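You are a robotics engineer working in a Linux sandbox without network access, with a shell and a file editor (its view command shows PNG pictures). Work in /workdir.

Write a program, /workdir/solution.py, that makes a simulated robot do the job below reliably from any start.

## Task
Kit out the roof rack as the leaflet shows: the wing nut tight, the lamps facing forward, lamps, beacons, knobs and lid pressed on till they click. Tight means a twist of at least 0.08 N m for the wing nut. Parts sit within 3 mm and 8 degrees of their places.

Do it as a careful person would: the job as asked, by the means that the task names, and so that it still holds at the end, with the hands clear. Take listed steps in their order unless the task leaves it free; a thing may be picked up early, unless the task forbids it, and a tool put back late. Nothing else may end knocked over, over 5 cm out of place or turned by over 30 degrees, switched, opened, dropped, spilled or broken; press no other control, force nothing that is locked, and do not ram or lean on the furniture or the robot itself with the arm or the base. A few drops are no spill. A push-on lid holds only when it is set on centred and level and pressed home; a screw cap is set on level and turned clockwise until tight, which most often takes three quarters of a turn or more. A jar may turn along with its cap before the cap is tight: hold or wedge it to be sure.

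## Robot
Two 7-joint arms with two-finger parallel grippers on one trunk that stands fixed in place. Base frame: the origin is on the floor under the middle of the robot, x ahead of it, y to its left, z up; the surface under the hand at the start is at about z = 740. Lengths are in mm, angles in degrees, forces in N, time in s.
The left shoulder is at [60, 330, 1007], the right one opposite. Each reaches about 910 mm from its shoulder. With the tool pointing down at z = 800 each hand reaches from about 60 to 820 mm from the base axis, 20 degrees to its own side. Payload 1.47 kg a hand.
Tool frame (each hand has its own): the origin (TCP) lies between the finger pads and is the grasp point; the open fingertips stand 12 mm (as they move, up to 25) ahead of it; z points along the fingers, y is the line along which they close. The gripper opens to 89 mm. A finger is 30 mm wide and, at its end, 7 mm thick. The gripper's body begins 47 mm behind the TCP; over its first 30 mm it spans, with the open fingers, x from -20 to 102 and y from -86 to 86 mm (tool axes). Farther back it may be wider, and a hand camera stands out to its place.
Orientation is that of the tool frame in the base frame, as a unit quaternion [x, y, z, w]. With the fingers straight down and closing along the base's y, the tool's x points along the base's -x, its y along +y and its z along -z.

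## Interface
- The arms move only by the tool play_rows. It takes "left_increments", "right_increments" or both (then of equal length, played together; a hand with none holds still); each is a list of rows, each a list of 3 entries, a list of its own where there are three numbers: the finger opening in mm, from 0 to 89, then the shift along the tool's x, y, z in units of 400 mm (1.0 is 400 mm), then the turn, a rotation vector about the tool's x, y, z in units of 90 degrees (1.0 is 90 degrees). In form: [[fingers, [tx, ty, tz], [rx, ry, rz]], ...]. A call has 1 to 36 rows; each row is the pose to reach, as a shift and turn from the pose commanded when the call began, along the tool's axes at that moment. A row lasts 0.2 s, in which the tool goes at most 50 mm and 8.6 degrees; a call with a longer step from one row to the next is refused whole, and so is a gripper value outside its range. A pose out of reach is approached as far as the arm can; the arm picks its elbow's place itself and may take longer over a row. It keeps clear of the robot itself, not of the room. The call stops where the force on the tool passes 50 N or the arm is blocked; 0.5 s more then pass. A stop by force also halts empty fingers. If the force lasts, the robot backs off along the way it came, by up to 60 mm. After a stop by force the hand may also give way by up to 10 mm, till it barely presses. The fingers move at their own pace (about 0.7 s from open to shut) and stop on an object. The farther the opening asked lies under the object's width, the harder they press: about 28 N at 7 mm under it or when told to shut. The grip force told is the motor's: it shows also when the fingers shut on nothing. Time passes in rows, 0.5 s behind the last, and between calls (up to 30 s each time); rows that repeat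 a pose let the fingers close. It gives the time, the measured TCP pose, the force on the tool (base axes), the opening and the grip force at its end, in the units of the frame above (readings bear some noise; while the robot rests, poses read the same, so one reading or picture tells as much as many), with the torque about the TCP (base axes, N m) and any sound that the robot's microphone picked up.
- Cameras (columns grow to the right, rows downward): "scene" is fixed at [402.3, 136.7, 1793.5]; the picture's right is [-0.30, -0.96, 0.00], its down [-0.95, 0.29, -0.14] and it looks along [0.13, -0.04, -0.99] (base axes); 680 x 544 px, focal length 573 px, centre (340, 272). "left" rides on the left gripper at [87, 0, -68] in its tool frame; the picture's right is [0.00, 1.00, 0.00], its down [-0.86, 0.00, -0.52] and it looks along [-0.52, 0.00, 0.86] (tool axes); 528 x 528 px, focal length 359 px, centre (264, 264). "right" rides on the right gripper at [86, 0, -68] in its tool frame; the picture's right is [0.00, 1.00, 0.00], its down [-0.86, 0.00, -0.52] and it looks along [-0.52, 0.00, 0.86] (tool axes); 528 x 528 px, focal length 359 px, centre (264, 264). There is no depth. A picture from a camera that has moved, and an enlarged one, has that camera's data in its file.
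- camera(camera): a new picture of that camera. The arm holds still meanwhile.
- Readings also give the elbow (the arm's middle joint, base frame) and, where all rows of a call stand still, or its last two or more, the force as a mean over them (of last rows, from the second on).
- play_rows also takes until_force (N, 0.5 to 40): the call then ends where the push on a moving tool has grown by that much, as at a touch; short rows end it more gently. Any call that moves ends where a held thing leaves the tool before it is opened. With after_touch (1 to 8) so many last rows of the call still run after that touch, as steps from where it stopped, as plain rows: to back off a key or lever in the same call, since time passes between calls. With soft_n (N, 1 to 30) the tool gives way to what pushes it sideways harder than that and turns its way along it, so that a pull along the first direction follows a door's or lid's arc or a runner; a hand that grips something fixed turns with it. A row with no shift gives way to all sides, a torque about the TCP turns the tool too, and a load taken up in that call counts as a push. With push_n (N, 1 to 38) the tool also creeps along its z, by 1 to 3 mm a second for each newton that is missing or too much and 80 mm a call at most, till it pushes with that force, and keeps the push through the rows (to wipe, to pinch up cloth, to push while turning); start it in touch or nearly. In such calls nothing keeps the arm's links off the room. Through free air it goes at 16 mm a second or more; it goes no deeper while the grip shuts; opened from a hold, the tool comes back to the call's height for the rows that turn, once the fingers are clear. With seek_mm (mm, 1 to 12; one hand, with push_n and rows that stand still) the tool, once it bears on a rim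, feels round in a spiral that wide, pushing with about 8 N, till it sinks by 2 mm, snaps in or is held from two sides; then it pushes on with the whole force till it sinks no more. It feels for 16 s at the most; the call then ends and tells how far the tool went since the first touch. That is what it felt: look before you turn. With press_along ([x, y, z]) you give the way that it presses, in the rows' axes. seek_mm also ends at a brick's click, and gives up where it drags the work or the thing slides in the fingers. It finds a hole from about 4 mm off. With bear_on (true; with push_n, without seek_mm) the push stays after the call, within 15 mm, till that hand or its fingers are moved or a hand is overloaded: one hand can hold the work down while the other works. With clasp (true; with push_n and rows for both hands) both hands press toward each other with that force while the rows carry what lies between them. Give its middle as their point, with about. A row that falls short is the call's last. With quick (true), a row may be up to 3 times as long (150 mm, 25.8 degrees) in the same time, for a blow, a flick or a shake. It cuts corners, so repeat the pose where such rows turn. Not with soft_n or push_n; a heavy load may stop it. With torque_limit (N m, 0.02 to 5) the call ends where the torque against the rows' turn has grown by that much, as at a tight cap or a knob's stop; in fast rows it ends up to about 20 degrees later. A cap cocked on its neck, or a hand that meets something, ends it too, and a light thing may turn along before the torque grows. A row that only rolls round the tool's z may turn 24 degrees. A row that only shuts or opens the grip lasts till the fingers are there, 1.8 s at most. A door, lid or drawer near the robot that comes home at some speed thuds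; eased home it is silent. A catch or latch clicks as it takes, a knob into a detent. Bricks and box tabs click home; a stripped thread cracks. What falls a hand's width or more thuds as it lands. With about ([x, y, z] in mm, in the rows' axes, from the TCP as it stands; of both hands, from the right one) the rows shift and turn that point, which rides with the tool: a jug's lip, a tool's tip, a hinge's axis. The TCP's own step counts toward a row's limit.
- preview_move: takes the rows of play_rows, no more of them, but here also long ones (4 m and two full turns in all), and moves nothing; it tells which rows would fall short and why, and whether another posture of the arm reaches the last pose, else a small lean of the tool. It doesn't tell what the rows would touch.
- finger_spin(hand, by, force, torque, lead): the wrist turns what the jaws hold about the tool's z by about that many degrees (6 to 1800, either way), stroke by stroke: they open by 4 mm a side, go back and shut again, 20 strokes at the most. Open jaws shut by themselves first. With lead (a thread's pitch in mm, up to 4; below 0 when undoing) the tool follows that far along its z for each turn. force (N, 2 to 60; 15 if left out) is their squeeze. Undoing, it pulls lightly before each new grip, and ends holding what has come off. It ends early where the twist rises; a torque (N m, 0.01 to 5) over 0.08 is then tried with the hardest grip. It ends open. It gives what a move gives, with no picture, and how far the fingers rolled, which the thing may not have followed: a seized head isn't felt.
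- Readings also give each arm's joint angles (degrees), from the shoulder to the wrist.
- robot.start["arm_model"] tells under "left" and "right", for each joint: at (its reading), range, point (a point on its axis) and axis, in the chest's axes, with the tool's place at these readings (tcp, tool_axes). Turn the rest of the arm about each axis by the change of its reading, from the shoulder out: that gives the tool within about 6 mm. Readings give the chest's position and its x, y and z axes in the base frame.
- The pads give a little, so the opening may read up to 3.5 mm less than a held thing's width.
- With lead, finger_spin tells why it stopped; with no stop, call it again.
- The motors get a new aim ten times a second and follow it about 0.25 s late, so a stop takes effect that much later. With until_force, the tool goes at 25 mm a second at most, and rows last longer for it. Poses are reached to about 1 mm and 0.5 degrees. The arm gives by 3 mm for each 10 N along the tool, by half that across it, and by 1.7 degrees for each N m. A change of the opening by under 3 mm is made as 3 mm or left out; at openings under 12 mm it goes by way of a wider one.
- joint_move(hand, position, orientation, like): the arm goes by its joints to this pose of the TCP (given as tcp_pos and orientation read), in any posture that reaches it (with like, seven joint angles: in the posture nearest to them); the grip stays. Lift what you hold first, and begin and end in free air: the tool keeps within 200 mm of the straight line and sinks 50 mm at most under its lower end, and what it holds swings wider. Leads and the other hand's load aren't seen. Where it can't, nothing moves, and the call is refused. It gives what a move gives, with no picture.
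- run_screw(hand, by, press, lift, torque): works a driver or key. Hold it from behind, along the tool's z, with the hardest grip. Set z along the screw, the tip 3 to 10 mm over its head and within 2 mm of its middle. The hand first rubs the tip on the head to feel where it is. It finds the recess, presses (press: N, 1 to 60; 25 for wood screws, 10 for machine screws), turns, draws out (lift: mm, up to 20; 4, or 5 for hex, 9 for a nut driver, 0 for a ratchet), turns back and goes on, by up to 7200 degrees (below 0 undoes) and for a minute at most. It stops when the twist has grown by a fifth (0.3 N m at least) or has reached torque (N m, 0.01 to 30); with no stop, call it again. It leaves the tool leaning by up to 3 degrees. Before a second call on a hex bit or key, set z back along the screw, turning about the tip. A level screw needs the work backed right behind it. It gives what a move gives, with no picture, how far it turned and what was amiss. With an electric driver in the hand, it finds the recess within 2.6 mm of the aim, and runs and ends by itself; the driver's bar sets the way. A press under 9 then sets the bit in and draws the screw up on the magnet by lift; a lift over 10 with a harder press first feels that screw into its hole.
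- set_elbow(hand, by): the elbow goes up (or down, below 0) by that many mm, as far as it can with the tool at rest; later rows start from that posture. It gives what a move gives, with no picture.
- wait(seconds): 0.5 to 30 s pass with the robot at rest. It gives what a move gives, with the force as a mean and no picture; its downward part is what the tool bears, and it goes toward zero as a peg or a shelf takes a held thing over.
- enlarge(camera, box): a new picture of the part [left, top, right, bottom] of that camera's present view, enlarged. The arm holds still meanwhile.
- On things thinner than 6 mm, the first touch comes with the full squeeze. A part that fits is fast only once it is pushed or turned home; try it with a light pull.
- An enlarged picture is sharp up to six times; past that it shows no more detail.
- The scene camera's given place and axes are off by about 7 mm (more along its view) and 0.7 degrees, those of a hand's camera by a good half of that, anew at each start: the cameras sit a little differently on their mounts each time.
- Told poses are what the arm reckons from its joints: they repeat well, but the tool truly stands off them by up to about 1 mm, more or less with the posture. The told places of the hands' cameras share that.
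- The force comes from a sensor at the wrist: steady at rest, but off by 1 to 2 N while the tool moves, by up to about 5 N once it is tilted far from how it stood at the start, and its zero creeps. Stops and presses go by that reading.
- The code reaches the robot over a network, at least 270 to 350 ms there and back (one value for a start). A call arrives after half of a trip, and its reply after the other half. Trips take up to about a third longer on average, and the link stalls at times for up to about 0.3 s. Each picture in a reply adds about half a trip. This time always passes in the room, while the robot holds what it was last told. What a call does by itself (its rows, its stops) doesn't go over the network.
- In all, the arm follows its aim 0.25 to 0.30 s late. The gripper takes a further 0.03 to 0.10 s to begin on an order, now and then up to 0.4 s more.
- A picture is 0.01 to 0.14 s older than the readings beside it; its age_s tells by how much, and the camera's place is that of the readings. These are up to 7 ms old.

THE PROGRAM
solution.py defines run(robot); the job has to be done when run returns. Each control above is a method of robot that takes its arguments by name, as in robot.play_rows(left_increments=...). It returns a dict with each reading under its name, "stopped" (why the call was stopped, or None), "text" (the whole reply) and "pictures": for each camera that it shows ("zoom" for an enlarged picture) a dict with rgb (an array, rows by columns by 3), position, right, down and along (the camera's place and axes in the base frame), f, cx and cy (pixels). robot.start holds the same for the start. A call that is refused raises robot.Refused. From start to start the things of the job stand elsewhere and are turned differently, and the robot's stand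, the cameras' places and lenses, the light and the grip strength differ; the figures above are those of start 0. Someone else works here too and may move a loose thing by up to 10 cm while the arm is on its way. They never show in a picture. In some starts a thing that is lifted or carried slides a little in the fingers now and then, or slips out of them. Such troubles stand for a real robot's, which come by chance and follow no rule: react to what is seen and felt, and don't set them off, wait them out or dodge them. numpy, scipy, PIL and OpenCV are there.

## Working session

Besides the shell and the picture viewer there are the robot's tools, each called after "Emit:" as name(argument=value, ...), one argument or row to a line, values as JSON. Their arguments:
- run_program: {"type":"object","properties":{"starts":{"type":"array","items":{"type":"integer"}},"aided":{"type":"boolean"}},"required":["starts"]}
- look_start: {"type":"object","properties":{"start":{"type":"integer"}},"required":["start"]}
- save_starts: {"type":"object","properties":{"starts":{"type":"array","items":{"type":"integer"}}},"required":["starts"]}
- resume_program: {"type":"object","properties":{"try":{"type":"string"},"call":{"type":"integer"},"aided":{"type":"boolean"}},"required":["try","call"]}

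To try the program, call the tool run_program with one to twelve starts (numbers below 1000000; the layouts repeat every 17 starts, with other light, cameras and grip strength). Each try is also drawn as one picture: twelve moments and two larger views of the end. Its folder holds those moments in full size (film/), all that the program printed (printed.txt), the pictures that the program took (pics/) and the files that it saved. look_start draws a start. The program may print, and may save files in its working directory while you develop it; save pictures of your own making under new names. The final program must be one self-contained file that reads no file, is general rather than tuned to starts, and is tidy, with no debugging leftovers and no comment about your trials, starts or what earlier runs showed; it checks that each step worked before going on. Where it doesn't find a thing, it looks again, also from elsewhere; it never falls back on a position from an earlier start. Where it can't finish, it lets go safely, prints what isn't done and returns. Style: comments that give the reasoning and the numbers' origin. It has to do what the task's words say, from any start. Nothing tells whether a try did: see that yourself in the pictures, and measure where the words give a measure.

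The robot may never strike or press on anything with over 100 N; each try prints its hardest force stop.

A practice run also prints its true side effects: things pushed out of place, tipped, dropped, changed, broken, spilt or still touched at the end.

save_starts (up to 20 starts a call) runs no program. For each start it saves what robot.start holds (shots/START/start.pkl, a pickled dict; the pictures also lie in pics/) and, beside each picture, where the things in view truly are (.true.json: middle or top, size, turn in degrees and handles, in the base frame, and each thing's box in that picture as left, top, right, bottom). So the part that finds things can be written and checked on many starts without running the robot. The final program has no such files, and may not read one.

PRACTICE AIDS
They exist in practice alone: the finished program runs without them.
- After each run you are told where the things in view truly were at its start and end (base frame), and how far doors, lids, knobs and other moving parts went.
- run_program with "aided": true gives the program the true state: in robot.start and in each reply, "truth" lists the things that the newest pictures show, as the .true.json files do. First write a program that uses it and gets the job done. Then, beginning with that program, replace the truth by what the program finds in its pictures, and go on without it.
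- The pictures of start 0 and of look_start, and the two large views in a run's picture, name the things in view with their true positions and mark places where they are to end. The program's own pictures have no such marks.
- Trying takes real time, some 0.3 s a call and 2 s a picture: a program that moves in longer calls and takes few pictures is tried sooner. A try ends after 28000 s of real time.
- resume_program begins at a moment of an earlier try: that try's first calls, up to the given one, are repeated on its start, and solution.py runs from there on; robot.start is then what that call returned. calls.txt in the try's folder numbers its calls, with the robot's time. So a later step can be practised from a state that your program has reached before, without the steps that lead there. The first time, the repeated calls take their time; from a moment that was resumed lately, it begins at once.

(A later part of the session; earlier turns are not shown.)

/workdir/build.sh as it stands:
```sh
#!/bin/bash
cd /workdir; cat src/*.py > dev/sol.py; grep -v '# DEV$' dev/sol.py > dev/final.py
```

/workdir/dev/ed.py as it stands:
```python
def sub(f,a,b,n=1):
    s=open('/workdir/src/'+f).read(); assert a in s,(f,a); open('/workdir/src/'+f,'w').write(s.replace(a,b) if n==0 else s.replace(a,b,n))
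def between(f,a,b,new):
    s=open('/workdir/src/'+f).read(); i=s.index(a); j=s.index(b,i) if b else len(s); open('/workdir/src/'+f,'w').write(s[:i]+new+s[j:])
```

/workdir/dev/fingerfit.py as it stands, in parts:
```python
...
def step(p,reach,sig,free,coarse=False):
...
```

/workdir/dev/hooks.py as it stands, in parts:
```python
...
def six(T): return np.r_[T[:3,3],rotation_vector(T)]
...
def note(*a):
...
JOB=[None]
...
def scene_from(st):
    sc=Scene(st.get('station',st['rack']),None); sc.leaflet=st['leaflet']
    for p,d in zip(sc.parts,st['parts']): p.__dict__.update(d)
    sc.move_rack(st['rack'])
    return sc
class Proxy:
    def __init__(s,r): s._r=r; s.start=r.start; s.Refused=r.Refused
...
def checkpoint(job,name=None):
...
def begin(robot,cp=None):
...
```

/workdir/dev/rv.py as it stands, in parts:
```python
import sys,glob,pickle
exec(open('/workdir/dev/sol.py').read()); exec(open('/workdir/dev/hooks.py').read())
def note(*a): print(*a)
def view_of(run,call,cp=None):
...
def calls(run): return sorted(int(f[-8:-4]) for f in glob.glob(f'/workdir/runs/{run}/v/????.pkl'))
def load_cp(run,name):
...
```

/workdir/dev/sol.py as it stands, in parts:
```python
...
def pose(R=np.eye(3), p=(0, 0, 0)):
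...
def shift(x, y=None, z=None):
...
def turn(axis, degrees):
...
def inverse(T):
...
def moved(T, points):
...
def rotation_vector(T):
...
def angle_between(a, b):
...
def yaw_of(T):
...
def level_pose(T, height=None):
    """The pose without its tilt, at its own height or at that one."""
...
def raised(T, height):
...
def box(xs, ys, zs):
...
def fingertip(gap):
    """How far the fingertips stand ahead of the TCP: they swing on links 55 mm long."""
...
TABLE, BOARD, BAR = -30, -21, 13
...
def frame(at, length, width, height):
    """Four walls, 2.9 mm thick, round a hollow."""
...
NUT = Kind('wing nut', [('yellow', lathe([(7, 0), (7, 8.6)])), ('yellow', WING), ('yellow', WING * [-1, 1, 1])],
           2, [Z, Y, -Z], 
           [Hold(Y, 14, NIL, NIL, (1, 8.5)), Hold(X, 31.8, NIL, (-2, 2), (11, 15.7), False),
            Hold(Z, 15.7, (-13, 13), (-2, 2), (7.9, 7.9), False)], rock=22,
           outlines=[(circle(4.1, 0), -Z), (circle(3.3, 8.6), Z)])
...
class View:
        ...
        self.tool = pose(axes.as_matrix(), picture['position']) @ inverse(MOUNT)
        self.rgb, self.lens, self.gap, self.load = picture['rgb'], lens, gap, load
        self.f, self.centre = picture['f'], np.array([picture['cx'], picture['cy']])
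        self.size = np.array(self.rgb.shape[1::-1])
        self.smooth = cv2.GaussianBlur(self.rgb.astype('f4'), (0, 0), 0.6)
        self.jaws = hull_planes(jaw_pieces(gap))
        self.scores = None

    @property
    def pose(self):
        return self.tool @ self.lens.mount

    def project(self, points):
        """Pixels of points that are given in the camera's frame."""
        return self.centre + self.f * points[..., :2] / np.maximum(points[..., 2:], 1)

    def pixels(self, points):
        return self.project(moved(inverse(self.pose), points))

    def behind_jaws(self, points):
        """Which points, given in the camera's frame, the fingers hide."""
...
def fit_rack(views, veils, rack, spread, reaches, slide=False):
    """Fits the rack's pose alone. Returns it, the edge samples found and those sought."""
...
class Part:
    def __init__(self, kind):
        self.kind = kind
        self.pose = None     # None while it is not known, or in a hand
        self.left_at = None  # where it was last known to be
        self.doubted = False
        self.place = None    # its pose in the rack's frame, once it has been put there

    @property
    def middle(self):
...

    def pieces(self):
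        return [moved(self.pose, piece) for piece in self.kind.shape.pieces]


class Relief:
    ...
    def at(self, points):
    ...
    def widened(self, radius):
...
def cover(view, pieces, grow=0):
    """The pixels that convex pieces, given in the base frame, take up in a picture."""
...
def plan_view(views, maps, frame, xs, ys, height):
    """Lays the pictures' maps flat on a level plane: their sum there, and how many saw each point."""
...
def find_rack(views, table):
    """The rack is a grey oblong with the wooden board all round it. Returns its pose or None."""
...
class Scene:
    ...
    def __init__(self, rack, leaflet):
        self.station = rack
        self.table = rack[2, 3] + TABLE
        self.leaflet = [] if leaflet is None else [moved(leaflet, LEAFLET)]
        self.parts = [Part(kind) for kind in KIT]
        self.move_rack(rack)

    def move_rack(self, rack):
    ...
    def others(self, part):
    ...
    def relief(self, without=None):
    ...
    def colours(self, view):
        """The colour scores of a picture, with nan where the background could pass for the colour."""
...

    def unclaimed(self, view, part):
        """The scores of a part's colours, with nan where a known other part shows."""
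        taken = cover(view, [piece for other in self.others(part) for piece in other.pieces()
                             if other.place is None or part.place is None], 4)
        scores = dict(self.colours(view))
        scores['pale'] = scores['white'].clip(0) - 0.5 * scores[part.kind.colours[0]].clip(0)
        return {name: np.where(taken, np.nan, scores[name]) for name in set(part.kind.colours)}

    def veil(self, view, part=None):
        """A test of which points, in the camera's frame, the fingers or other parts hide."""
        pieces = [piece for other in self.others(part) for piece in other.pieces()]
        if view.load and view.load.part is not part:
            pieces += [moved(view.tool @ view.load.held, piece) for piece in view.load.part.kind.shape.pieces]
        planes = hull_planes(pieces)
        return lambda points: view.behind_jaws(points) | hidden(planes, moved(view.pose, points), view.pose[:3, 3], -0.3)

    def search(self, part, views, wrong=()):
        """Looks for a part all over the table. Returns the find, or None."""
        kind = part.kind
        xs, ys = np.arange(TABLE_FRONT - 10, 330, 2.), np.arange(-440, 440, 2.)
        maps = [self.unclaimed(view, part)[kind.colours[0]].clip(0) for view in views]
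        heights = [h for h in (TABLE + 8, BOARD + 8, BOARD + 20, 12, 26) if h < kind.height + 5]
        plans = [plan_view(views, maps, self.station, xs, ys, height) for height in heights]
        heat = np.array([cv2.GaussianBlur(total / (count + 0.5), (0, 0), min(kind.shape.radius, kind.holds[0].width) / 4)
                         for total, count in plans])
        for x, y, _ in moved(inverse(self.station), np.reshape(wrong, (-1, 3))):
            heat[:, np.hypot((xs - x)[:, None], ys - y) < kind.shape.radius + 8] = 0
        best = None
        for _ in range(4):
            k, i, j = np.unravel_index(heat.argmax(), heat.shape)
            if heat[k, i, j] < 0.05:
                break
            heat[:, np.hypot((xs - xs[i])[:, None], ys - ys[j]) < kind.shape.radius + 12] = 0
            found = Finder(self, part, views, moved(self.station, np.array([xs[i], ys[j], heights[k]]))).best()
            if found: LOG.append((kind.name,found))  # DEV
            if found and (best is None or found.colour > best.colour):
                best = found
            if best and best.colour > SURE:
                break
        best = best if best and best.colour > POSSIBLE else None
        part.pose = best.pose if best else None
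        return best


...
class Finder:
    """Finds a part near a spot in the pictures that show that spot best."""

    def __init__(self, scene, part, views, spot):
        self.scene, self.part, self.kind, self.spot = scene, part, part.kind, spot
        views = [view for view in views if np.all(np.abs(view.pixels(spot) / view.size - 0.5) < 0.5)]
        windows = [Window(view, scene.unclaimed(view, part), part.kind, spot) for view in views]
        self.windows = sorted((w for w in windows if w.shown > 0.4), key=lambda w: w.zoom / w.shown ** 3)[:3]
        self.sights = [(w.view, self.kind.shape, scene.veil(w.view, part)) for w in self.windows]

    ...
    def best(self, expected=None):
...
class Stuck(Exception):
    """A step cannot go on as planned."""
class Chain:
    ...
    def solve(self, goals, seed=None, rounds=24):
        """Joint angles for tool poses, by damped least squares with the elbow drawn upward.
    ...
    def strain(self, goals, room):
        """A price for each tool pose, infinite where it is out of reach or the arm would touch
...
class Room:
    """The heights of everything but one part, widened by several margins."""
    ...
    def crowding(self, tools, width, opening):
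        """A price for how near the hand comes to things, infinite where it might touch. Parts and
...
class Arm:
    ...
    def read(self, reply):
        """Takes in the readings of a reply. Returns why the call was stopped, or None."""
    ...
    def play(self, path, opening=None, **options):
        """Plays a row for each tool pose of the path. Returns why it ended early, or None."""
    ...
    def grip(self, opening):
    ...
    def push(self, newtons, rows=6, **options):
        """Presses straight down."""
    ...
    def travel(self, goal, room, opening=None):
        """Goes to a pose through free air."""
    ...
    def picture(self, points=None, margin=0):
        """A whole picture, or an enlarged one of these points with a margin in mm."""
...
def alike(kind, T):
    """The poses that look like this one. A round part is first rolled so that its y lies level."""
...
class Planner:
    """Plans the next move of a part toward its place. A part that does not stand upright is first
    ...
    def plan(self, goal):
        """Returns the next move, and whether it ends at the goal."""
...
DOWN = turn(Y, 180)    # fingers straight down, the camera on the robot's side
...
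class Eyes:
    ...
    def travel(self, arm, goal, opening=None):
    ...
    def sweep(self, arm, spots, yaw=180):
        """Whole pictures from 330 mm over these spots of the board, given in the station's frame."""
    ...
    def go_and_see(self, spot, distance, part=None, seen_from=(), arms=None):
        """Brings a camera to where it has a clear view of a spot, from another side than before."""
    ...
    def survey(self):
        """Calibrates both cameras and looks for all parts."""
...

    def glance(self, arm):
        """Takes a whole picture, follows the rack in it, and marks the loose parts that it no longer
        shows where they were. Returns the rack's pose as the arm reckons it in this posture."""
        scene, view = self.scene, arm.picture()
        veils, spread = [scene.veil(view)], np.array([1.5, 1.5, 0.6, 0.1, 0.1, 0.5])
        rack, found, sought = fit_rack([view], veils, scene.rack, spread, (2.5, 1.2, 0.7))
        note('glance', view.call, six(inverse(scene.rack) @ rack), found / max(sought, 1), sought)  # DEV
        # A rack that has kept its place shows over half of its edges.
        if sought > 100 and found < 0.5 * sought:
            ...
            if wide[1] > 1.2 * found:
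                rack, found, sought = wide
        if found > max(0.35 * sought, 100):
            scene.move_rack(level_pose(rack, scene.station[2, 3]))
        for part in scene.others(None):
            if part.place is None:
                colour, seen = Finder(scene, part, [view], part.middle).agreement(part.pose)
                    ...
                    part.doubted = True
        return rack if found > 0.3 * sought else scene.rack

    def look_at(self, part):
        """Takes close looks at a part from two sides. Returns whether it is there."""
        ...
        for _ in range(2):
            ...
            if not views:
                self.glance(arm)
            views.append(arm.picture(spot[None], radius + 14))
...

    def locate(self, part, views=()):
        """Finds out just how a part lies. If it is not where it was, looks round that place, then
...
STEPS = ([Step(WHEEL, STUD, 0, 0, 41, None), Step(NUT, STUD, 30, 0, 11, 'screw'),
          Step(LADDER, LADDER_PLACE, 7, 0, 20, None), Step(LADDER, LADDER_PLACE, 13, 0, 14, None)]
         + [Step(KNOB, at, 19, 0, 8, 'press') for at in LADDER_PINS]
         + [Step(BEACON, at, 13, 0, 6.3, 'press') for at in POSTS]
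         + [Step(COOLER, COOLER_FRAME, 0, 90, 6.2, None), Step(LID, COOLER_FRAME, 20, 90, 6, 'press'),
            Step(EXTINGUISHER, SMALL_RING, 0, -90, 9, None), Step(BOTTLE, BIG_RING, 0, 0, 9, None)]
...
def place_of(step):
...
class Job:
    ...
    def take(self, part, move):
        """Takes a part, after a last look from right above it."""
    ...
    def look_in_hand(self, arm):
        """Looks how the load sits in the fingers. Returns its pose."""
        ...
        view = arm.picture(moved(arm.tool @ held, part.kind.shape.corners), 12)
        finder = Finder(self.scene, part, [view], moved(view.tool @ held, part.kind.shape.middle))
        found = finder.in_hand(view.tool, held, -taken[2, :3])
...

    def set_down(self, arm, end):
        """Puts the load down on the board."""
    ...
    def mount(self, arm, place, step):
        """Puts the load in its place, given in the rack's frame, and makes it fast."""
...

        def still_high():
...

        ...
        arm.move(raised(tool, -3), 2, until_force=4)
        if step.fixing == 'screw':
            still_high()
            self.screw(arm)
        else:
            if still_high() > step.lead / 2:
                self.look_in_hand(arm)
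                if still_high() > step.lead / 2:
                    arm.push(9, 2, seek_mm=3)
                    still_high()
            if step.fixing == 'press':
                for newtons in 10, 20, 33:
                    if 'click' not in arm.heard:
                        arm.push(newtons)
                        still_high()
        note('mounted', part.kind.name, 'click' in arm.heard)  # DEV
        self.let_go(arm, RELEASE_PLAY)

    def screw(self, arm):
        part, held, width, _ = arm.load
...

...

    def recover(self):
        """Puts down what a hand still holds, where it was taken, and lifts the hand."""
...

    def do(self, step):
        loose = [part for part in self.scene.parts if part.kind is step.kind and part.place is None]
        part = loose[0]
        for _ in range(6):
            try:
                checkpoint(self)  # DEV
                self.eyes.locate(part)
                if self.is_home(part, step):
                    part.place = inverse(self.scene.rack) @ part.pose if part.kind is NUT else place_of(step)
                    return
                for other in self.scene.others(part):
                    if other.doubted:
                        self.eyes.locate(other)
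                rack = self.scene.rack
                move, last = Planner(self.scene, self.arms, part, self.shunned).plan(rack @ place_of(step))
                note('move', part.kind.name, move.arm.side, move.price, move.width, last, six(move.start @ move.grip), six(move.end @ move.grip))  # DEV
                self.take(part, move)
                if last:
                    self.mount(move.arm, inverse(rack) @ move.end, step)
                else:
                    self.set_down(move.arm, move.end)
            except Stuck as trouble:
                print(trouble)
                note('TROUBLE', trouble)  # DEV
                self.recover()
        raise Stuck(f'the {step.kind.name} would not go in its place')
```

```bash
cd /workdir; grep -v 'gap 40\|gap 39' runs/016_start0/log.txt | cut -c1-260
```

```text
#103 t0 r55    . l [ 433.2  164.8 1045.6] tilt [0.1 0. ] gap 88.8 F [0. 0. 0.] M [0.0, 0.0, 0.0]  
#103 t0 r55    . r [ 371.1 -124.  1081.5] tilt [0. 0.] gap 88.8 F [0. 0. 0.] M [0.0, 0.0, 0.0]  
#104 t251 r57    . l [672.3  97.8 841. ] tilt [-0.1  0.1] gap 12.8 F [-0.4 -0.9 -0.1] M [0.14, -0.06, 0.01]  
#105 t253 r60    . l [672.6  97.5 833.9] tilt [-0.   0.1] gap 12.8 F [-0.3 -0.3  0. ] M [0.06, -0.05, 0.01] stopped in row 7 (left hand): the force on the tool changed by as much as was asked 
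#105 t253 r60 high [0.73 0.   5.56 0.   0.   0.25]
#107 t255 r63 set [{'name': 'wing nut', 'centre': [672.0, 97.0, 813.0], 'yaw': 0.0, 'tilt': 0, 'foot_top_z': [805.0, 821.0]}]
#109 t258 r65    . l [672.4  97.4 840.7] tilt [-0.   0.1] gap 6.4 F [-0.4 -0.6 -0.4] M [0.09, -0.06, 0.01]  
#110 t263 r71    . l [672.6  97.3 840.2] tilt [ 0.  -0.2] gap 6.8 F [ 0.  -0.6 -0.1] M [0.08, -0.06, 0.02]  
#112 t265 r74 0 [{'name': 'wing nut', 'centre': [672.0, 97.0, 813.0], 'yaw': -173.0, 'tilt': 0, 'foot_top_z': [805.0, 821.0]}]
#115 t271 r78    . l [672.3  97.3 840.1] tilt [0.2 0. ] gap 7.2 F [-0.3 -0.4  0. ] M [0.07, -0.04, 0.01]  
#116 t276 r86    . l [672.2  97.5 839.7] tilt [ 0.2 -0.2] gap 7.6 F [-0.3 -1.3  0.6] M [0.06, -0.02, 0.02]  
#120 t283 r94    . l [672.4  97.5 840. ] tilt [0.2 0.1] gap 6.8 F [-0.5 -0.2  0. ] M [0.04, -0.05, 0.01]  
#121 t289 r104    . l [672.3  98.  839.7] tilt [0.2 0. ] gap 7.2 F [-0.4 -1.5  0. ] M [0.02, 0.01, 0.03]  
#123 t290 r107 2 [{'name': 'wing nut', 'centre': [672.0, 97.0, 812.0], 'yaw': -174.0, 'tilt': 0, 'foot_top_z': [804.0, 820.0]}]
#126 t296 r114    . l [672.3  97.5 839.2] tilt [ 0.2 -0.1] gap 6.0 F [-0.2 -0.6  0.3] M [0.08, -0.02, 0.02]  
#127 t301 r124    . l [672.6  97.3 839.1] tilt [0.1 0. ] gap 6.4 F [-0.3 -0.9  0. ] M [0.13, -0.06, 0.03]  
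#131 t308 r132    . l [672.3  97.5 839.4] tilt [0.2 0.1] gap 6.4 F [-0.2 -0.3 -0.1] M [0.03, -0.04, 0.01]  
#132 t313 r142    . l [672.3  97.3 838.9] tilt [ 0.2 -0.1] gap 6.4 F [-0.1 -0.8 -0.6] M [0.09, -0.02, 0.02]  
#134 t315 r146 4 [{'name': 'wing nut', 'centre': [672.0, 97.0, 811.0], 'yaw': -173.0, 'tilt': 0, 'foot_top_z': [803.0, 819.0]}]
#137 t321 r152    . l [672.1  97.8 838.7] tilt [0.1 0. ] gap 7.2 F [-0.5 -0.9 -0.4] M [0.05, -0.05, 0.01]  
#138 t326 r162    . l [672.2  97.1 839.1] tilt [ 0.2 -0.1] gap 7.2 F [-0.7 -0.8 -0.2] M [0.05, -0.09, 0.01]  
#142 t333 r171    . l [672.5  97.5 838.1] tilt [ 0.2 -0.1] gap 6.4 F [-0.2 -0.3 -0.2] M [0.03, -0.04, 0.01]  
#143 t338 r182    . l [672.6  97.5 838.4] tilt [0.2 0. ] gap 6.8 F [-0.3 -0.6 -0.1] M [0.07, -0.03, 0.01]  
#145 t340 r186 6 [{'name': 'wing nut', 'centre': [672.0, 97.0, 810.0], 'yaw': -173.0, 'tilt': 0, 'foot_top_z': [802.0, 818.0]}]
#148 t346 r191    . l [672.6  97.5 838.5] tilt [0.2 0. ] gap 7.2 F [-0.4 -0.4 -0.6] M [0.06, -0.05, 0.0]  
#149 t351 r199    . l [672.6  97.4 838. ] tilt [0.2 0. ] gap 7.6 F [-0.1 -0.3 -0.1] M [0.06, -0.01, 0.02]  
#153 t358 r207    . l [672.6  97.6 838.1] tilt [0.1 0. ] gap 6.8 F [-0.6 -0.8  0. ] M [0.02, -0.07, 0.01]  
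#154 t363 r219    . l [672.4  97.5 837.8] tilt [0. 0.] gap 6.8 F [-0.4 -0.5 -0.3] M [0.03, -0.04, 0.02]  
#156 t365 r223 8 [{'name': 'wing nut', 'centre': [672.0, 97.0, 809.0], 'yaw': -172.0, 'tilt': 0, 'foot_top_z': [801.0, 817.0]}]
#159 t371 r229    . l [672.8  97.8 837.6] tilt [ 0.1 -0.1] gap 7.6 F [-0.4 -0.4  0.1] M [0.0, -0.04, 0.0]  
#160 t376 r240    . l [672.5  97.4 837. ] tilt [ 0.1 -0.1] gap 8.0 F [-0.4  0.4  0. ] M [-0.03, -0.05, 0.01]  
#164 t383 r248    . l [672.4  97.5 837.2] tilt [ 0.3 -0.1] gap 4.0 F [-0.3  0.4 -0.3] M [0.01, -0.03, -0.02]  
#165 t388 r265    . l [672.9  97.8 836.9] tilt [ 0.3 -0.2] gap 4.0 F [-0.4  0.1  0.3] M [0.03, -0.07, -0.01]  
#167 t390 r268 10 [{'name': 'wing nut', 'centre': [672.0, 98.0, 808.0], 'yaw': -178.0, 'tilt': 0, 'foot_top_z': [800.0, 816.0]}]
#170 t396 r274    . l [672.8  97.7 837.4] tilt [0.3 0. ] gap 8.0 F [ 0.2  0.  -0.3] M [0.01, 0.03, 0.01]  
#171 t401 r290    . l [672.1  97.6 836.6] tilt [0.1 0. ] gap 4.0 F [ 0.  -0.3 -0.8] M [0.08, -0.01, -0.1] stopped in row 22 (left hand): the torque grew by the amount asked 
#172 t401 r292 end [{'name': 'wing nut', 'centre': [672.0, 98.0, 807.0], 'yaw': 6.0, 'tilt': 0, 'foot_top_z': [799.0, 815.0]}]
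#173 t404 r295    . l [672.1  97.6 836.6] tilt [0.1 0. ] gap 4.0 F [ 0.  -0.4 -0.7] M [0.07, 0.0, -0.09]  
#175 t405 r299 open [{'name': 'wing nut', 'centre': [672.0, 98.0, 807.0], 'yaw': 6.0, 'tilt': 0, 'foot_top_z': [799.0, 815.0]}]
```

```bash
cd /workdir
cat > /tmp/e4.py <<'EOF'
import sys; sys.path.insert(0,'/workdir/dev')
from ed import *
between('d_scene.py','    def unclaimed(','    def veil(','''    def unclaimed(self, view, part, height):
        """The scores of a part's colours, with nan where a known other part shows. A part that is
        sought at that height may lie on top of mounted ones."""
        taken = cover(view, [piece for other in self.others(part) for piece in other.pieces()
                             if other.place is None or other.top > height + 2
                             or part.kind is not other.kind and part.kind.colours[0] in other.kind.colours], 4)
        scores = dict(self.colours(view))
        scores['pale'] = scores['white'].clip(0) - 0.5 * scores[part.kind.colours[0]].clip(0)
        return {name: np.where(taken, np.nan, scores[name]) for name in set(part.kind.colours)}

''')
sub('d_scene.py','''    def pieces(self):''','''    @property
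    def top(self):
        return moved(self.pose, self.kind.shape.corners)[:, 2].max()

    def pieces(self):''')
sub('d_scene.py',"""        self.place = None    # its pose in the rack's frame, once it has been put there
""","""        self.place = None    # its pose in the rack's frame, once it has been put there
        self.fast = False    # whether it has clicked home or been felt tight
""")
sub('d_scene.py',"""        maps = [self.unclaimed(view, part)[kind.colours[0]].clip(0) for view in views]
        heights = [h for h in (TABLE + 8, BOARD + 8, BOARD + 20, 12, 26) if h < kind.height + 5]
        plans = [plan_view(views, maps, self.station, xs, ys, height) for height in heights]
""","""        heights = [TABLE + 8, BOARD + 8, BOARD + 20, 10, 24, 38]
        plans = [plan_view(views, [self.unclaimed(view, part, self.station[2, 3] + height)[kind.colours[0]].clip(0)
                                   for view in views], self.station, xs, ys, height) for height in heights]
""")
sub('d_scene.py',"""        for x, y, _ in moved(inverse(self.station), np""","""        # A part's middle lies no farther over what bears it than its own size.
        grid = moved(self.station, box(xs, ys, [0])).reshape(len(xs), len(ys), 3)
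        bearing = self.relief(part).widened(25).at(grid) - self.station[2, 3]
        heat *= np.reshape(heights, (-1, 1, 1)) < bearing + kind.height + 5
        for x, y, _ in moved(inverse(self.station), np""")
sub('d_scene.py',"        self.move_rack(rack)\n","        self.rack_doubted = False\n        self.move_rack(rack)\n")
sub('e_finder.py',"def __init__(self, scene, part, views, spot):","def __init__(self, scene, part, views, spot, least=0.4):")
sub('e_finder.py',"scene.unclaimed(view, part), part.kind","scene.unclaimed(view, part, spot[2]), part.kind")
sub('e_finder.py',"if w.shown > 0.4), key=lambda w: w.zoom / w.shown ** 3)","if w.shown >= least), key=lambda w: w.zoom / (w.shown + 0.01) ** 3)")
sub('e_finder.py','''"""Finds a part near a spot in the pictures that show that spot best."""''','''"""Finds a part near a spot in the pictures that show that spot best, and at least that share of it."""''')
sub('i_job.py',"moved(view.tool @ held, part.kind.shape.middle))","moved(view.tool @ held, part.kind.shape.middle), least=0)")
f='h_eyes.py'
sub(f,"""        if found > max(0.35 * sought, 100):
            scene.move_rack(level_pose(rack, scene.station[2, 3]))
""","""        if found > max(0.42 * sought, 100):
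            scene.move_rack(level_pose(rack, scene.station[2, 3]))
        elif sought > 500:
            scene.rack_doubted = True
            raise Stuck('the rack is no longer where it was')
""")
sub(f,"return rack if found > 0.3 * sought else scene.rack","return rack if found > 0.42 * sought else scene.rack")
sub(f,"""        for part in scene.others(None):
            if part.place is None:""","""        for part in scene.others(None):
            if part.place is None and part is not but:""")
sub(f,"def glance(self, arm):","def glance(self, arm, but=None):")
sub(f,"self.glance(arm)","self.glance(arm, part)")
sub(f,'''    def look_at(''','''    def find_rack_again(self):
        """Looks for the rack from high up, starting from its last pose and from its grey outline."""
        scene, views = self.scene, []
        for _ in range(2):
            views.append(self.go_and_see(scene.rack[:3, 3], 330, seen_from=views).picture())
        fits = []
        for guess in scene.rack, find_rack(views, scene.table):
            if guess is not None:
                scene.move_rack(guess)
                veils = [scene.veil(view) for view in views]
                fits.append(fit_rack(views, veils, guess, [9, 9, 0.6, 0.1, 0.1, 3], (12, 3, 1.2, 0.7), True))
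        rack, found, sought = max(fits, key=lambda fit: fit[1])
        note('rack again', six(rack), found / sought)  # DEV
        scene.move_rack(level_pose(rack, scene.station[2, 3]))
        scene.rack_doubted = False

    def look_at(''')
f='i_job.py'
sub(f,"""        if step.fixing == 'screw':
            still_high()
            self.screw(arm)
        else:
            if still_high() > step.lead / 2:
                self.look_in_hand(arm)
                if still_high() > step.lead / 2:
                    arm.push(9, 2, seek_mm=3)
                    still_high()
            if step.fixing == 'press':
                for newtons in 10, 20, 33:
                    if 'click' not in arm.heard:
                        arm.push(newtons)
                        still_high()
        note('mounted', part.kind.name, 'click' in arm.heard)  # DEV
""","""        caught = step.lead - 2.5
        if still_high() > caught:
            self.look_in_hand(arm)
            if still_high() > caught:
                arm.push(9, 2, seek_mm=3)
        if still_high() <= caught and step.fixing == 'press':
            for newtons in 10, 20, 33:
                if 'click' not in arm.heard:
                    arm.push(newtons)
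                    still_high()
            part.fast = 'click' in arm.heard
        note('mounted', part.kind.name, part.fast)  # DEV
""")
between(f,'    def screw(','    def recover(','''    def over(self, part, height, gaps, sweep=0):
        """The arm and the tool pose that bring the fingertips to that height on a part's axis, as
        upright as may be, with room to roll the hand clockwise by the sweep."""
        room, spot, options = Room(self.scene, part), moved(part.pose, height * Z), []
        rolls = np.array([turn(Z, roll) for roll in np.linspace(0, sweep, sweep // 20 + 1)])
        for arm, lean in itertools.product(self.arms, (0, 3, 6, 9, 12)):
            leaning = shift(spot) @ turn(np.cross(spot - arm.chain.shoulder, Z), lean)
            for yaw in range(0, 360, 30):
                tools = leaning @ turn(Z, yaw_of(self.scene.rack) + yaw) @ DOWN @ shift(0, 0, -fingertip(gaps[0])) @ rolls
                price = np.mean(arm.chain.strain(tools, room) + room.crowding(tools, *gaps))
                if np.abs(np.diff(arm.chain.solve(tools)[0][:, 6])).max(initial=0) < 1:
                    options.append((price + lean + (arm is not self.eyes.working), arm, tools[0]))
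        price, arm, tool = min(options, key=lambda option: option[0])
        if not np.isfinite(price):
            raise Stuck(f'no hand reaches the top of the {part.kind.name}')
        return arm, tool

    def screw(self, part):
        """Turns the nut by its wings, which stand loosely between the fingertips: that forgives a
        hand that is off the stud's axis or leans. The thread is 6 turns long, with a pitch of 1 mm."""
        slot, clear = 12, 42
        # The hub is 8.6 mm high and the wings 15.7.
        arm, start = self.over(part, 10.3, (slot, clear), 178)
        roll = (yaw_of(start @ DOWN) - yaw_of(part.pose)) % 180
        self.eyes.travel(arm, raised(start @ turn(Z, roll), 25), clear)
        start = self.eyes.glance(arm, part) @ inverse(self.scene.rack) @ start
        for stroke in range(20):
            if arm.move(start @ turn(Z, roll), 5, until_force=5):
                raise Stuck('the fingers met something beside the wing nut')
            arm.grip(slot)
            free = arm.torque[2]
            stopped = arm.play([start @ turn(Z, r) for r in np.linspace(roll, 180, 24)[1:]], torque_limit=0.15)
            twist = free - arm.torque[2]
            note('stroke', stroke, twist, stopped)  # DEV
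            if stopped:
                arm.play([arm.tool] * 4)
                twist = -arm.torque[2]
                arm.play([arm.tool @ turn(Z, -8)] * 4)
                twist += arm.torque[2]
                note('twist', twist)  # DEV
            arm.grip(clear)
            if stopped:
                part.fast = twist > 0.1
                break
            arm.play([arm.tool @ turn(Z, -r) for r in np.linspace(0, 178, 9)[1:]])
            start, roll = raised(start, -0.5 * (180 - roll) / 180 * (stroke < 12)), 0
        arm.move(raised(arm.tool, 25), 8)

    def press(self, part):
        """Presses a part home with the shut fingertips."""
        arm, tool = self.over(part, part.kind.height, (0, 0))
        self.eyes.travel(arm, raised(tool, 15), 0)
        arm.heard = ''
        if arm.move(raised(tool, -3), 2, until_force=4):
            for newtons in 20, 36:
                if 'click' not in arm.heard:
                    arm.push(newtons)
        part.fast = 'click' in arm.heard
        note('pressed', part.fast, (arm.tool - tool)[:3, 3])  # DEV
        arm.move(raised(tool, 20), 8)

    def height_on_place(self, part, step):
        """How high a part stands over its place, or None unless it is square on its pin or frame."""
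        goal = self.scene.rack @ place_of(step)
        off = min((inverse(goal) @ T for T in alike(part.kind, part.pose)), key=lambda T: np.linalg.norm(rotation_vector(T)))
        note('home?', part.kind.name, six(off))  # DEV
        turned = angle_between(off[:3, 2], Z) if part.kind.fold == 0 or part.kind is NUT else np.linalg.norm(rotation_vector(off))
        return off[2, 3] if np.hypot(*off[:2, 3]) < 2.5 and turned < 6 else None

''')
between(f,'    def do(',None,'''    def do(self, step):
        loose = [part for part in self.scene.parts if part.kind is step.kind and part.place is None]
        part = loose[0]
        for _ in range(7):
            try:
                checkpoint(self)  # DEV
                if self.scene.rack_doubted:
                    self.eyes.find_rack_again()
                self.eyes.locate(part)
                height = self.height_on_place(part, step)
                if height is not None and height < 2.5 and (part.fast or not step.fixing):
                    part.place = place_of(step) @ turn(Z, (part.kind is NUT) * yaw_of(inverse(self.scene.rack) @ part.pose))
                    return
                if height is not None and height < step.lead - 2 and step.fixing:
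                    self.screw(part) if step.fixing == 'screw' else self.press(part)
                    continue
                for other in self.scene.others(part):
                    if other.doubted:
                        self.eyes.locate(other)
                rack = self.scene.rack
                move, last = Planner(self.scene, self.arms, part, self.shunned).plan(rack @ place_of(step))
                note('move', part.kind.name, move.arm.side, move.price, move.width, last, six(move.start @ move.grip), six(move.end @ move.grip))  # DEV
                self.take(part, move)
                if last:
                    self.mount(move.arm, inverse(rack) @ move.end, step)
                else:
                    self.set_down(move.arm, move.end)
            except Stuck as trouble:
                print(trouble)
                note('TROUBLE', trouble)  # DEV
                troubled(trouble)  # DEV
                self.recover()
        raise Stuck(f'the {step.kind.name} would not go in its place')
''')
EOF
python3 /tmp/e4.py; ./build.sh
cat >> dev/hooks.py <<'EOF'
TROUBLES=[]; MAXT=2
class Skip(Exception): pass
def troubled(t):
    TROUBLES.append(str(t))
    if len(TROUBLES)>MAXT or 'nowhere' in str(t) or 'no hand' in str(t) or 'no spot' in str(t):
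        JOB[0].recover(); raise Skip(str(t))
def steps(job,ks):
    import traceback
    for k in ks:
        TROUBLES.clear(); note('=== STEP',k,STEPS[k].kind.name)
        try: job.do(STEPS[k])
        except (Skip,Stuck) as e: note('=== SKIPPED',k,e); print('skipped',k,e)
        except Exception: note('=== CRASH',traceback.format_exc()); print('crash',k); job.recover()
    checkpoint(job)
EOF
sed -i "s/    sc.move_rack(st\['rack'\])/    sc.move_rack(st['rack'])/" dev/hooks.py
cat > solution.py <<'EOF'
exec(open('/workdir/dev/sol.py').read()); exec(open('/workdir/dev/hooks.py').read())
def run(robot):
    job=begin(robot)
    job.eyes.survey()
    steps(job,range(19))
EOF
cat > /tmp/t2.py <<'EOF'
import sys; sys.path.insert(0,'/workdir/dev')
import rv
from rv import *
class R: pass
for run in '012_start4','012_start2':
    cp=load_cp(run,'survey'); r=R(); r.start=cp['start']; job=Job(r); JOB[0]=job; sc=job.eyes.scene=scene_from(cp['scene'])
    p=[p for p in sc.parts if p.kind is NUT][0]; p.pose=sc.rack@place_of(STEPS[1])@shift(0,0,5.6)@turn(Z,30)
    t=time.time(); arm,T=job.over(p,10.3,(12,42),178); print(arm.side,six(T),angle_between(T[:3,2],-Z),time.time()-t, np.degrees(arm.chain.solve(np.array([T,T@turn(Z,178)]))[0]).round())
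    roll=(yaw_of(T@DOWN)-yaw_of(p.pose))%180; print(roll,(T@turn(Z,roll))[:3,0],p.pose[:3,0])
    V=[view_of(run,c,cp) for c in calls(run)]; V=[v for v in V if v.f<400 and v.gap>80][:12]; print(len(V))
    for q in sc.parts: q.pose=None
    t=time.time()
    for q in sc.parts:
        f=sc.search(q,V); print(q.kind.name,f and round(f.colour,2),end='; ')
    print(time.time()-t)
EOF
export OMP_NUM_THREADS=1 OPENBLAS_NUM_THREADS=1; python3 /tmp/t2.py
```

```text
right [718.8   -4.95 840.68   0.14 171.83   5.99] 8.999999999999984 2.468733072280884 [[  31.   57.  -10.   54.    9.   60. -157.]
 [  34.   57.  -14.   54.   14.   61.   19.]]
150.0 [0.86 0.49 0.16] [ 0.87  0.5  -0.  ]
12
wheel 0.97; cooler 0.95; lid 0.86; sand ladder 0.99; sand ladder 0.98; red can 0.94; green can 0.67; blue can 0.84; gas bottle 0.94; extinguisher 0.77; beacon 0.76; beacon 0.75; wing nut 0.84; lamp 0.98; lamp 0.86; lamp 0.85; lamp 0.81; knob 0.85; knob 0.87; 30.43429970741272
right [622.04  -3.62 840.44  46.68 173.84  -0.  ] 0.0 2.468066930770874 [[  37.   43.  -10.   77.    8.   61. -124.]
 [  36.   43.   -8.   77.    6.   61.   55.]]
119.99999999999997 [0.87 0.5  0.  ] [ 0.87  0.5  -0.  ]
12
wheel 0.94; cooler 0.83; lid 0.77; sand ladder 0.98; sand ladder 0.99; red can 0.97; green can 0.71; blue can 0.81; gas bottle 0.95; extinguisher 0.71; beacon 0.86; beacon 0.6; wing nut 0.93; lamp 0.92; lamp 0.92; lamp 0.85; lamp 0.64; knob 0.84; knob 0.93; 30.660022497177124
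```

```bash
cd /workdir; cat > /tmp/e5.py <<'EOF'
import sys; sys.path.insert(0,'/workdir/dev')
from ed import *
sub('d_scene.py',"""        plans = [plan_view(views, [self.unclaimed(view, part, self.station[2, 3] + height)[kind.colours[0]].clip(0)
                                   for view in views], self.station, xs, ys, height) for height in heights]
""","""        low, high = ([self.unclaimed(view, part, self.station[2, 3] + height)[kind.colours[0]].clip(0) for view in views]
                     for height in (heights[0], heights[-1]))
        plans = [plan_view(views, high if height > 0 else low, self.station, xs, ys, height) for height in heights]
""")
EOF
python3 /tmp/e5.py; ./build.sh
cat > solution.py <<'EOF'
exec(open('/workdir/dev/sol.py').read()); exec(open('/workdir/dev/hooks.py').read())
def run(robot):
    job=begin(robot)
    job.eyes.survey()
    steps(job,{4:[0,1,6],0:[2,3,4],2:[8,9,10,11],1:[12,15,16]}[int(os.getcwd().split('start')[-1])])
EOF
```

```text
(no output)
```

Emit:
run_program(
  starts=[0,1,2,4],
  aided=true,
)

```text
start 0: the program ran to its end; ended at 406 s after 173 calls; force stops 0; side effects: none; picture: runs/017_start0/film.png
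truly, at the start (base frame, mm): model jerry can middle [422.0, -47.0, 763.0], turned 66.0 degrees; model jerry can middle [532.0, -260.0, 763.0], turned -6.0 degrees; model jerry can middle [589.0, -71.0, 772.0], turned 72.0 degrees; model cooler middle [736.0, 189.0, 762.0], turned -156.0 degrees; model gas bottle middle [688.0, -161.0, 772.0], turned 32.0 degrees; model fire extinguisher middle [786.0, 24.0, 763.0], turned -174.0 degrees; spare wheel middle [780.0, 351.0, 762.0], turned -158.0 degrees; sand ladder middle [547.0, 345.0, 762.0], turned -90.0 degrees; sand ladder middle [547.0, 283.0, 762.0], turned -90.0 degrees; cooler lid middle [698.0, -84.0, 755.0], turned -47.0 degrees; wing nut middle [463.0, 354.0, 755.0], turned 106.0 degrees; ladder knob middle [415.0, 66.0, 746.0], turned 115.0 degrees; ladder knob middle [499.0, 231.0, 755.0], turned 27.0 degrees; beacon middle [468.0, -67.0, 757.0], turned -149.0 degrees; beacon middle [453.0, 267.0, 757.0], turned -132.0 degrees; spot lamp middle [432.0, -100.0, 748.0], turned -164.0 degrees
truly, at the end (base frame, mm): model jerry can middle [422.0, -47.0, 763.0], turned 66.0 degrees; model jerry can middle [532.0, -260.0, 763.0], turned -6.0 degrees; model jerry can middle [589.0, -71.0, 772.0], turned 72.0 degrees; model cooler middle [736.0, 189.0, 762.0], turned -156.0 degrees; model gas bottle middle [688.0, -161.0, 772.0], turned 32.0 degrees; model fire extinguisher middle [786.0, 24.0, 763.0], turned -174.0 degrees; spare wheel middle [780.0, 351.0, 763.0], turned -158.0 degrees; sand ladder middle [665.0, 61.0, 772.0], turned 94.0 degrees; sand ladder middle [667.0, 19.0, 780.0], turned -90.0 degrees; cooler lid middle [698.0, -84.0, 755.0], turned -47.0 degrees; wing nut middle [464.0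, 354.0, 755.0], turned 106.0 degrees; ladder knob middle [415.0, 66.0, 746.0], turned 115.0 degrees; ladder knob middle [623.0, 14.0, 790.0], turned -60.0 degrees; beacon middle [468.0, -67.0, 757.0], turned -149.0 degrees; beacon middle [453.0, 267.0, 757.0], turned -132.0 degrees; spot lamp middle [432.0, -100.0, 748.0], turned -164.0 degrees
the sand ladder slipped out of the fingers
no hand can take the sand ladder as it lies
skipped 3 no hand can take the sand ladder as it lies
no hand can take the knob as it lies
skipped 4 no hand can take the knob as it lies

start 1: the program ran to its end; ended at 398 s after 142 calls; force stops 0; side effects: none; picture: runs/017_start1/film.png
truly, at the start (base frame, mm): model jerry can middle [782.0, -313.0, 763.0], turned -55.0 degrees; model jerry can middle [464.0, -203.0, 772.0], turned -13.0 degrees; model jerry can middle [497.0, -359.0, 763.0], turned -107.0 degrees; model cooler middle [666.0, -169.0, 762.0], turned 77.0 degrees; model gas bottle middle [406.0, -193.0, 772.0], turned 123.0 degrees; model fire extinguisher middle [710.0, -266.0, 772.0], turned -164.0 degrees; spare wheel middle [687.0, 303.0, 760.0], turned 112.0 degrees; sand ladder middle [497.0, 245.0, 762.0], turned -90.0 degrees; sand ladder middle [497.0, 183.0, 762.0], turned -90.0 degrees; cooler lid middle [532.0, -284.0, 755.0], turned 116.0 degrees; wing nut middle [379.0, 134.0, 746.0], turned -82.0 degrees; ladder knob middle [717.0, 61.0, 755.0], turned 82.0 degrees; ladder knob middle [452.0, 123.0, 755.0], turned 68.0 degrees; beacon middle [411.0, 182.0, 757.0], turned 112.0 degrees; beacon middle [416.0, 144.0, 757.0], turned -85.0 degrees; spot lamp middle [400.0, -257.0, 757.0], turned -133.0 degrees
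truly, at the end (base frame, mm): model jerry can middle [475.0, 24.0, 792.0], turned -90.0 degrees; model jerry can middle [464.0, -203.0, 772.0], turned -13.0 degrees; model cooler middle [666.0, -169.0, 762.0], turned 77.0 degrees; model gas bottle middle [406.0, -193.0, 772.0], turned 123.0 degrees; model fire extinguisher middle [710.0, -266.0, 772.0], turned -164.0 degrees; spare wheel middle [687.0, 303.0, 760.0], turned 112.0 degrees; sand ladder middle [497.0, 245.0, 762.0], turned -90.0 degrees; sand ladder middle [497.0, 183.0, 762.0], turned -90.0 degrees; cooler lid middle [532.0, -284.0, 755.0], turned 116.0 degrees; wing nut middle [379.0, 134.0, 746.0], turned -82.0 degrees; ladder knob middle [717.0, 61.0, 755.0], turned 82.0 degrees; ladder knob middle [452.0, 123.0, 755.0], turned 68.0 degrees; beacon middle [411.0, 182.0, 757.0], turned 112.0 degrees; beacon middle [416.0, 144.0, 757.0], turned -85.0 degrees; spot lamp middle [400.0, -257.0, 757.0], turned -133.0 degrees; spot lamp middle [370.0, -96.0, 748.0], turned 53.0 degrees
the lamp is no longer where it was
the lamp is no longer where it was
the lamp is no longer where it was
skipped 15 the lamp is no longer where it was
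the lamp is no longer where it was
the lamp is no longer where it was
the lamp is no longer where it was
skipped 16 the lamp is no longer where it was

start 2: the program ran to its end; ended at 412 s after 183 calls; force stops 0; side effects: none; picture: runs/017_start2/film.png
truly, at the start (base frame, mm): model jerry can middle [744.0, -146.0, 763.0], turned -5.0 degrees; model jerry can middle [463.0, -296.0, 772.0], turned 149.0 degrees; model jerry can middle [535.0, -290.0, 772.0], turned 158.0 degrees; model cooler middle [598.0, -228.0, 762.0], turned 81.0 degrees; model gas bottle middle [718.0, -203.0, 772.0], turned -154.0 degrees; model fire extinguisher middle [474.0, -144.0, 772.0], turned 113.0 degrees; spare wheel middle [718.0, 284.0, 762.0], turned -13.0 degrees; sand ladder middle [497.0, 245.0, 762.0], turned -90.0 degrees; sand ladder middle [497.0, 183.0, 762.0], turned -90.0 degrees; cooler lid middle [380.0, -261.0, 751.0], turned 78.0 degrees; wing nut middle [607.0, 111.0, 755.0], turned -76.0 degrees; ladder knob middle [721.0, 91.0, 755.0], turned -149.0 degrees; ladder knob middle [363.0, 127.0, 746.0], turned 89.0 degrees; beacon middle [473.0, 89.0, 757.0], turned 19.0 degrees; beacon middle [695.0, 157.0, 757.0], turned -162.0 degrees; spot lamp middle [619.0, -159.0, 757.0], turned -152.0 degrees
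truly, at the end (base frame, mm): model jerry can middle [744.0, -146.0, 763.0], turned -5.0 degrees; model jerry can middle [463.0, -296.0, 772.0], turned 149.0 degrees; model jerry can middle [535.0, -290.0, 772.0], turned 158.0 degrees; model cooler middle [531.0, 12.0, 785.0], turned 90.0 degrees; model gas bottle middle [531.0, -48.0, 792.0], turned 124.0 degrees; model fire extinguisher middle [531.0, -88.0, 792.0], turned -89.0 degrees; spare wheel middle [718.0, 284.0, 762.0], turned -13.0 degrees; sand ladder middle [497.0, 245.0, 762.0], turned -90.0 degrees; sand ladder middle [497.0, 183.0, 762.0], turned -90.0 degrees; cooler lid middle [542.0, 12.0, 801.0], turned 91.0 degrees; wing nut middle [607.0, 111.0, 755.0], turned -76.0 degrees; ladder knob middle [363.0, 127.0, 746.0], turned 89.0 degrees; beacon middle [473.0, 89.0, 757.0], turned 19.0 degrees; spot lamp middle [619.0, -159.0, 757.0], turned -152.0 degrees; spot lamp middle [551.0, 89.0, 757.0], turned -175.0 degrees; spot lamp middle [481.0, -342.0, 752.0], turned -19.0 degrees
no hand can take the lid as it lies
skipped 9 no hand can take the lid as it lies

start 4: the program ran to its end; ended at 506 s after 211 calls; force stops 0; side effects: none; picture: runs/017_start4/film.png
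truly, at the start (base frame, mm): model jerry can middle [500.0, -205.0, 772.0], turned -153.0 degrees; model jerry can middle [853.0, -76.0, 757.0], turned 157.0 degrees; model jerry can middle [731.0, -147.0, 772.0], turned 78.0 degrees; model cooler middle [482.0, 39.0, 760.0], turned 156.0 degrees; model gas bottle middle [693.0, -304.0, 772.0], turned -166.0 degrees; model fire extinguisher middle [877.0, -286.0, 763.0], turned 62.0 degrees; spare wheel middle [767.0, 284.0, 762.0], turned 16.0 degrees; sand ladder middle [597.0, 245.0, 762.0], turned -90.0 degrees; sand ladder middle [597.0, 183.0, 762.0], turned -90.0 degrees; cooler lid middle [595.0, -272.0, 755.0], turned -157.0 degrees; wing nut middle [829.0, 192.0, 749.0], turned -85.0 degrees; ladder knob middle [525.0, 293.0, 746.0], turned -65.0 degrees; ladder knob middle [744.0, 90.0, 755.0], turned 109.0 degrees; beacon middle [850.0, 19.0, 748.0], turned -100.0 degrees; beacon middle [509.0, -154.0, 757.0], turned -54.0 degrees; spot lamp middle [622.0, -364.0, 748.0], turned 123.0 degrees
truly, at the end (base frame, mm): model jerry can middle [500.0, -205.0, 772.0], turned -153.0 degrees; model jerry can middle [853.0, -76.0, 757.0], turned 157.0 degrees; model jerry can middle [731.0, -147.0, 772.0], turned 78.0 degrees; model cooler middle [482.0, 39.0, 760.0], turned 156.0 degrees; model gas bottle middle [693.0, -304.0, 772.0], turned -166.0 degrees; model fire extinguisher middle [877.0, -286.0, 763.0], turned 62.0 degrees; spare wheel middle [712.0, -1.0, 784.0], turned -104.0 degrees; sand ladder middle [597.0, 245.0, 762.0], turned -90.0 degrees; sand ladder middle [597.0, 183.0, 762.0], turned -90.0 degrees; cooler lid middle [595.0, -272.0, 755.0], turned -157.0 degrees; ladder knob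 middle [525.0, 293.0, 746.0], turned -65.0 degrees; ladder knob middle [744.0, 90.0, 755.0], turned 109.0 degrees; beacon middle [850.0, 19.0, 748.0], turned -100.0 degrees; beacon middle [772.0, 41.0, 794.0], turned -148.0 degrees; spot lamp middle [622.0, -364.0, 748.0], turned 123.0 degrees; spot lamp middle [700.0, -199.0, 757.0], turned 86.0 degrees
no hand can take the wing nut as it lies
skipped 1 no hand can take the wing nut as it lies
no hand can take the beacon as it lies
skipped 6 no hand can take the beacon as it lies
```

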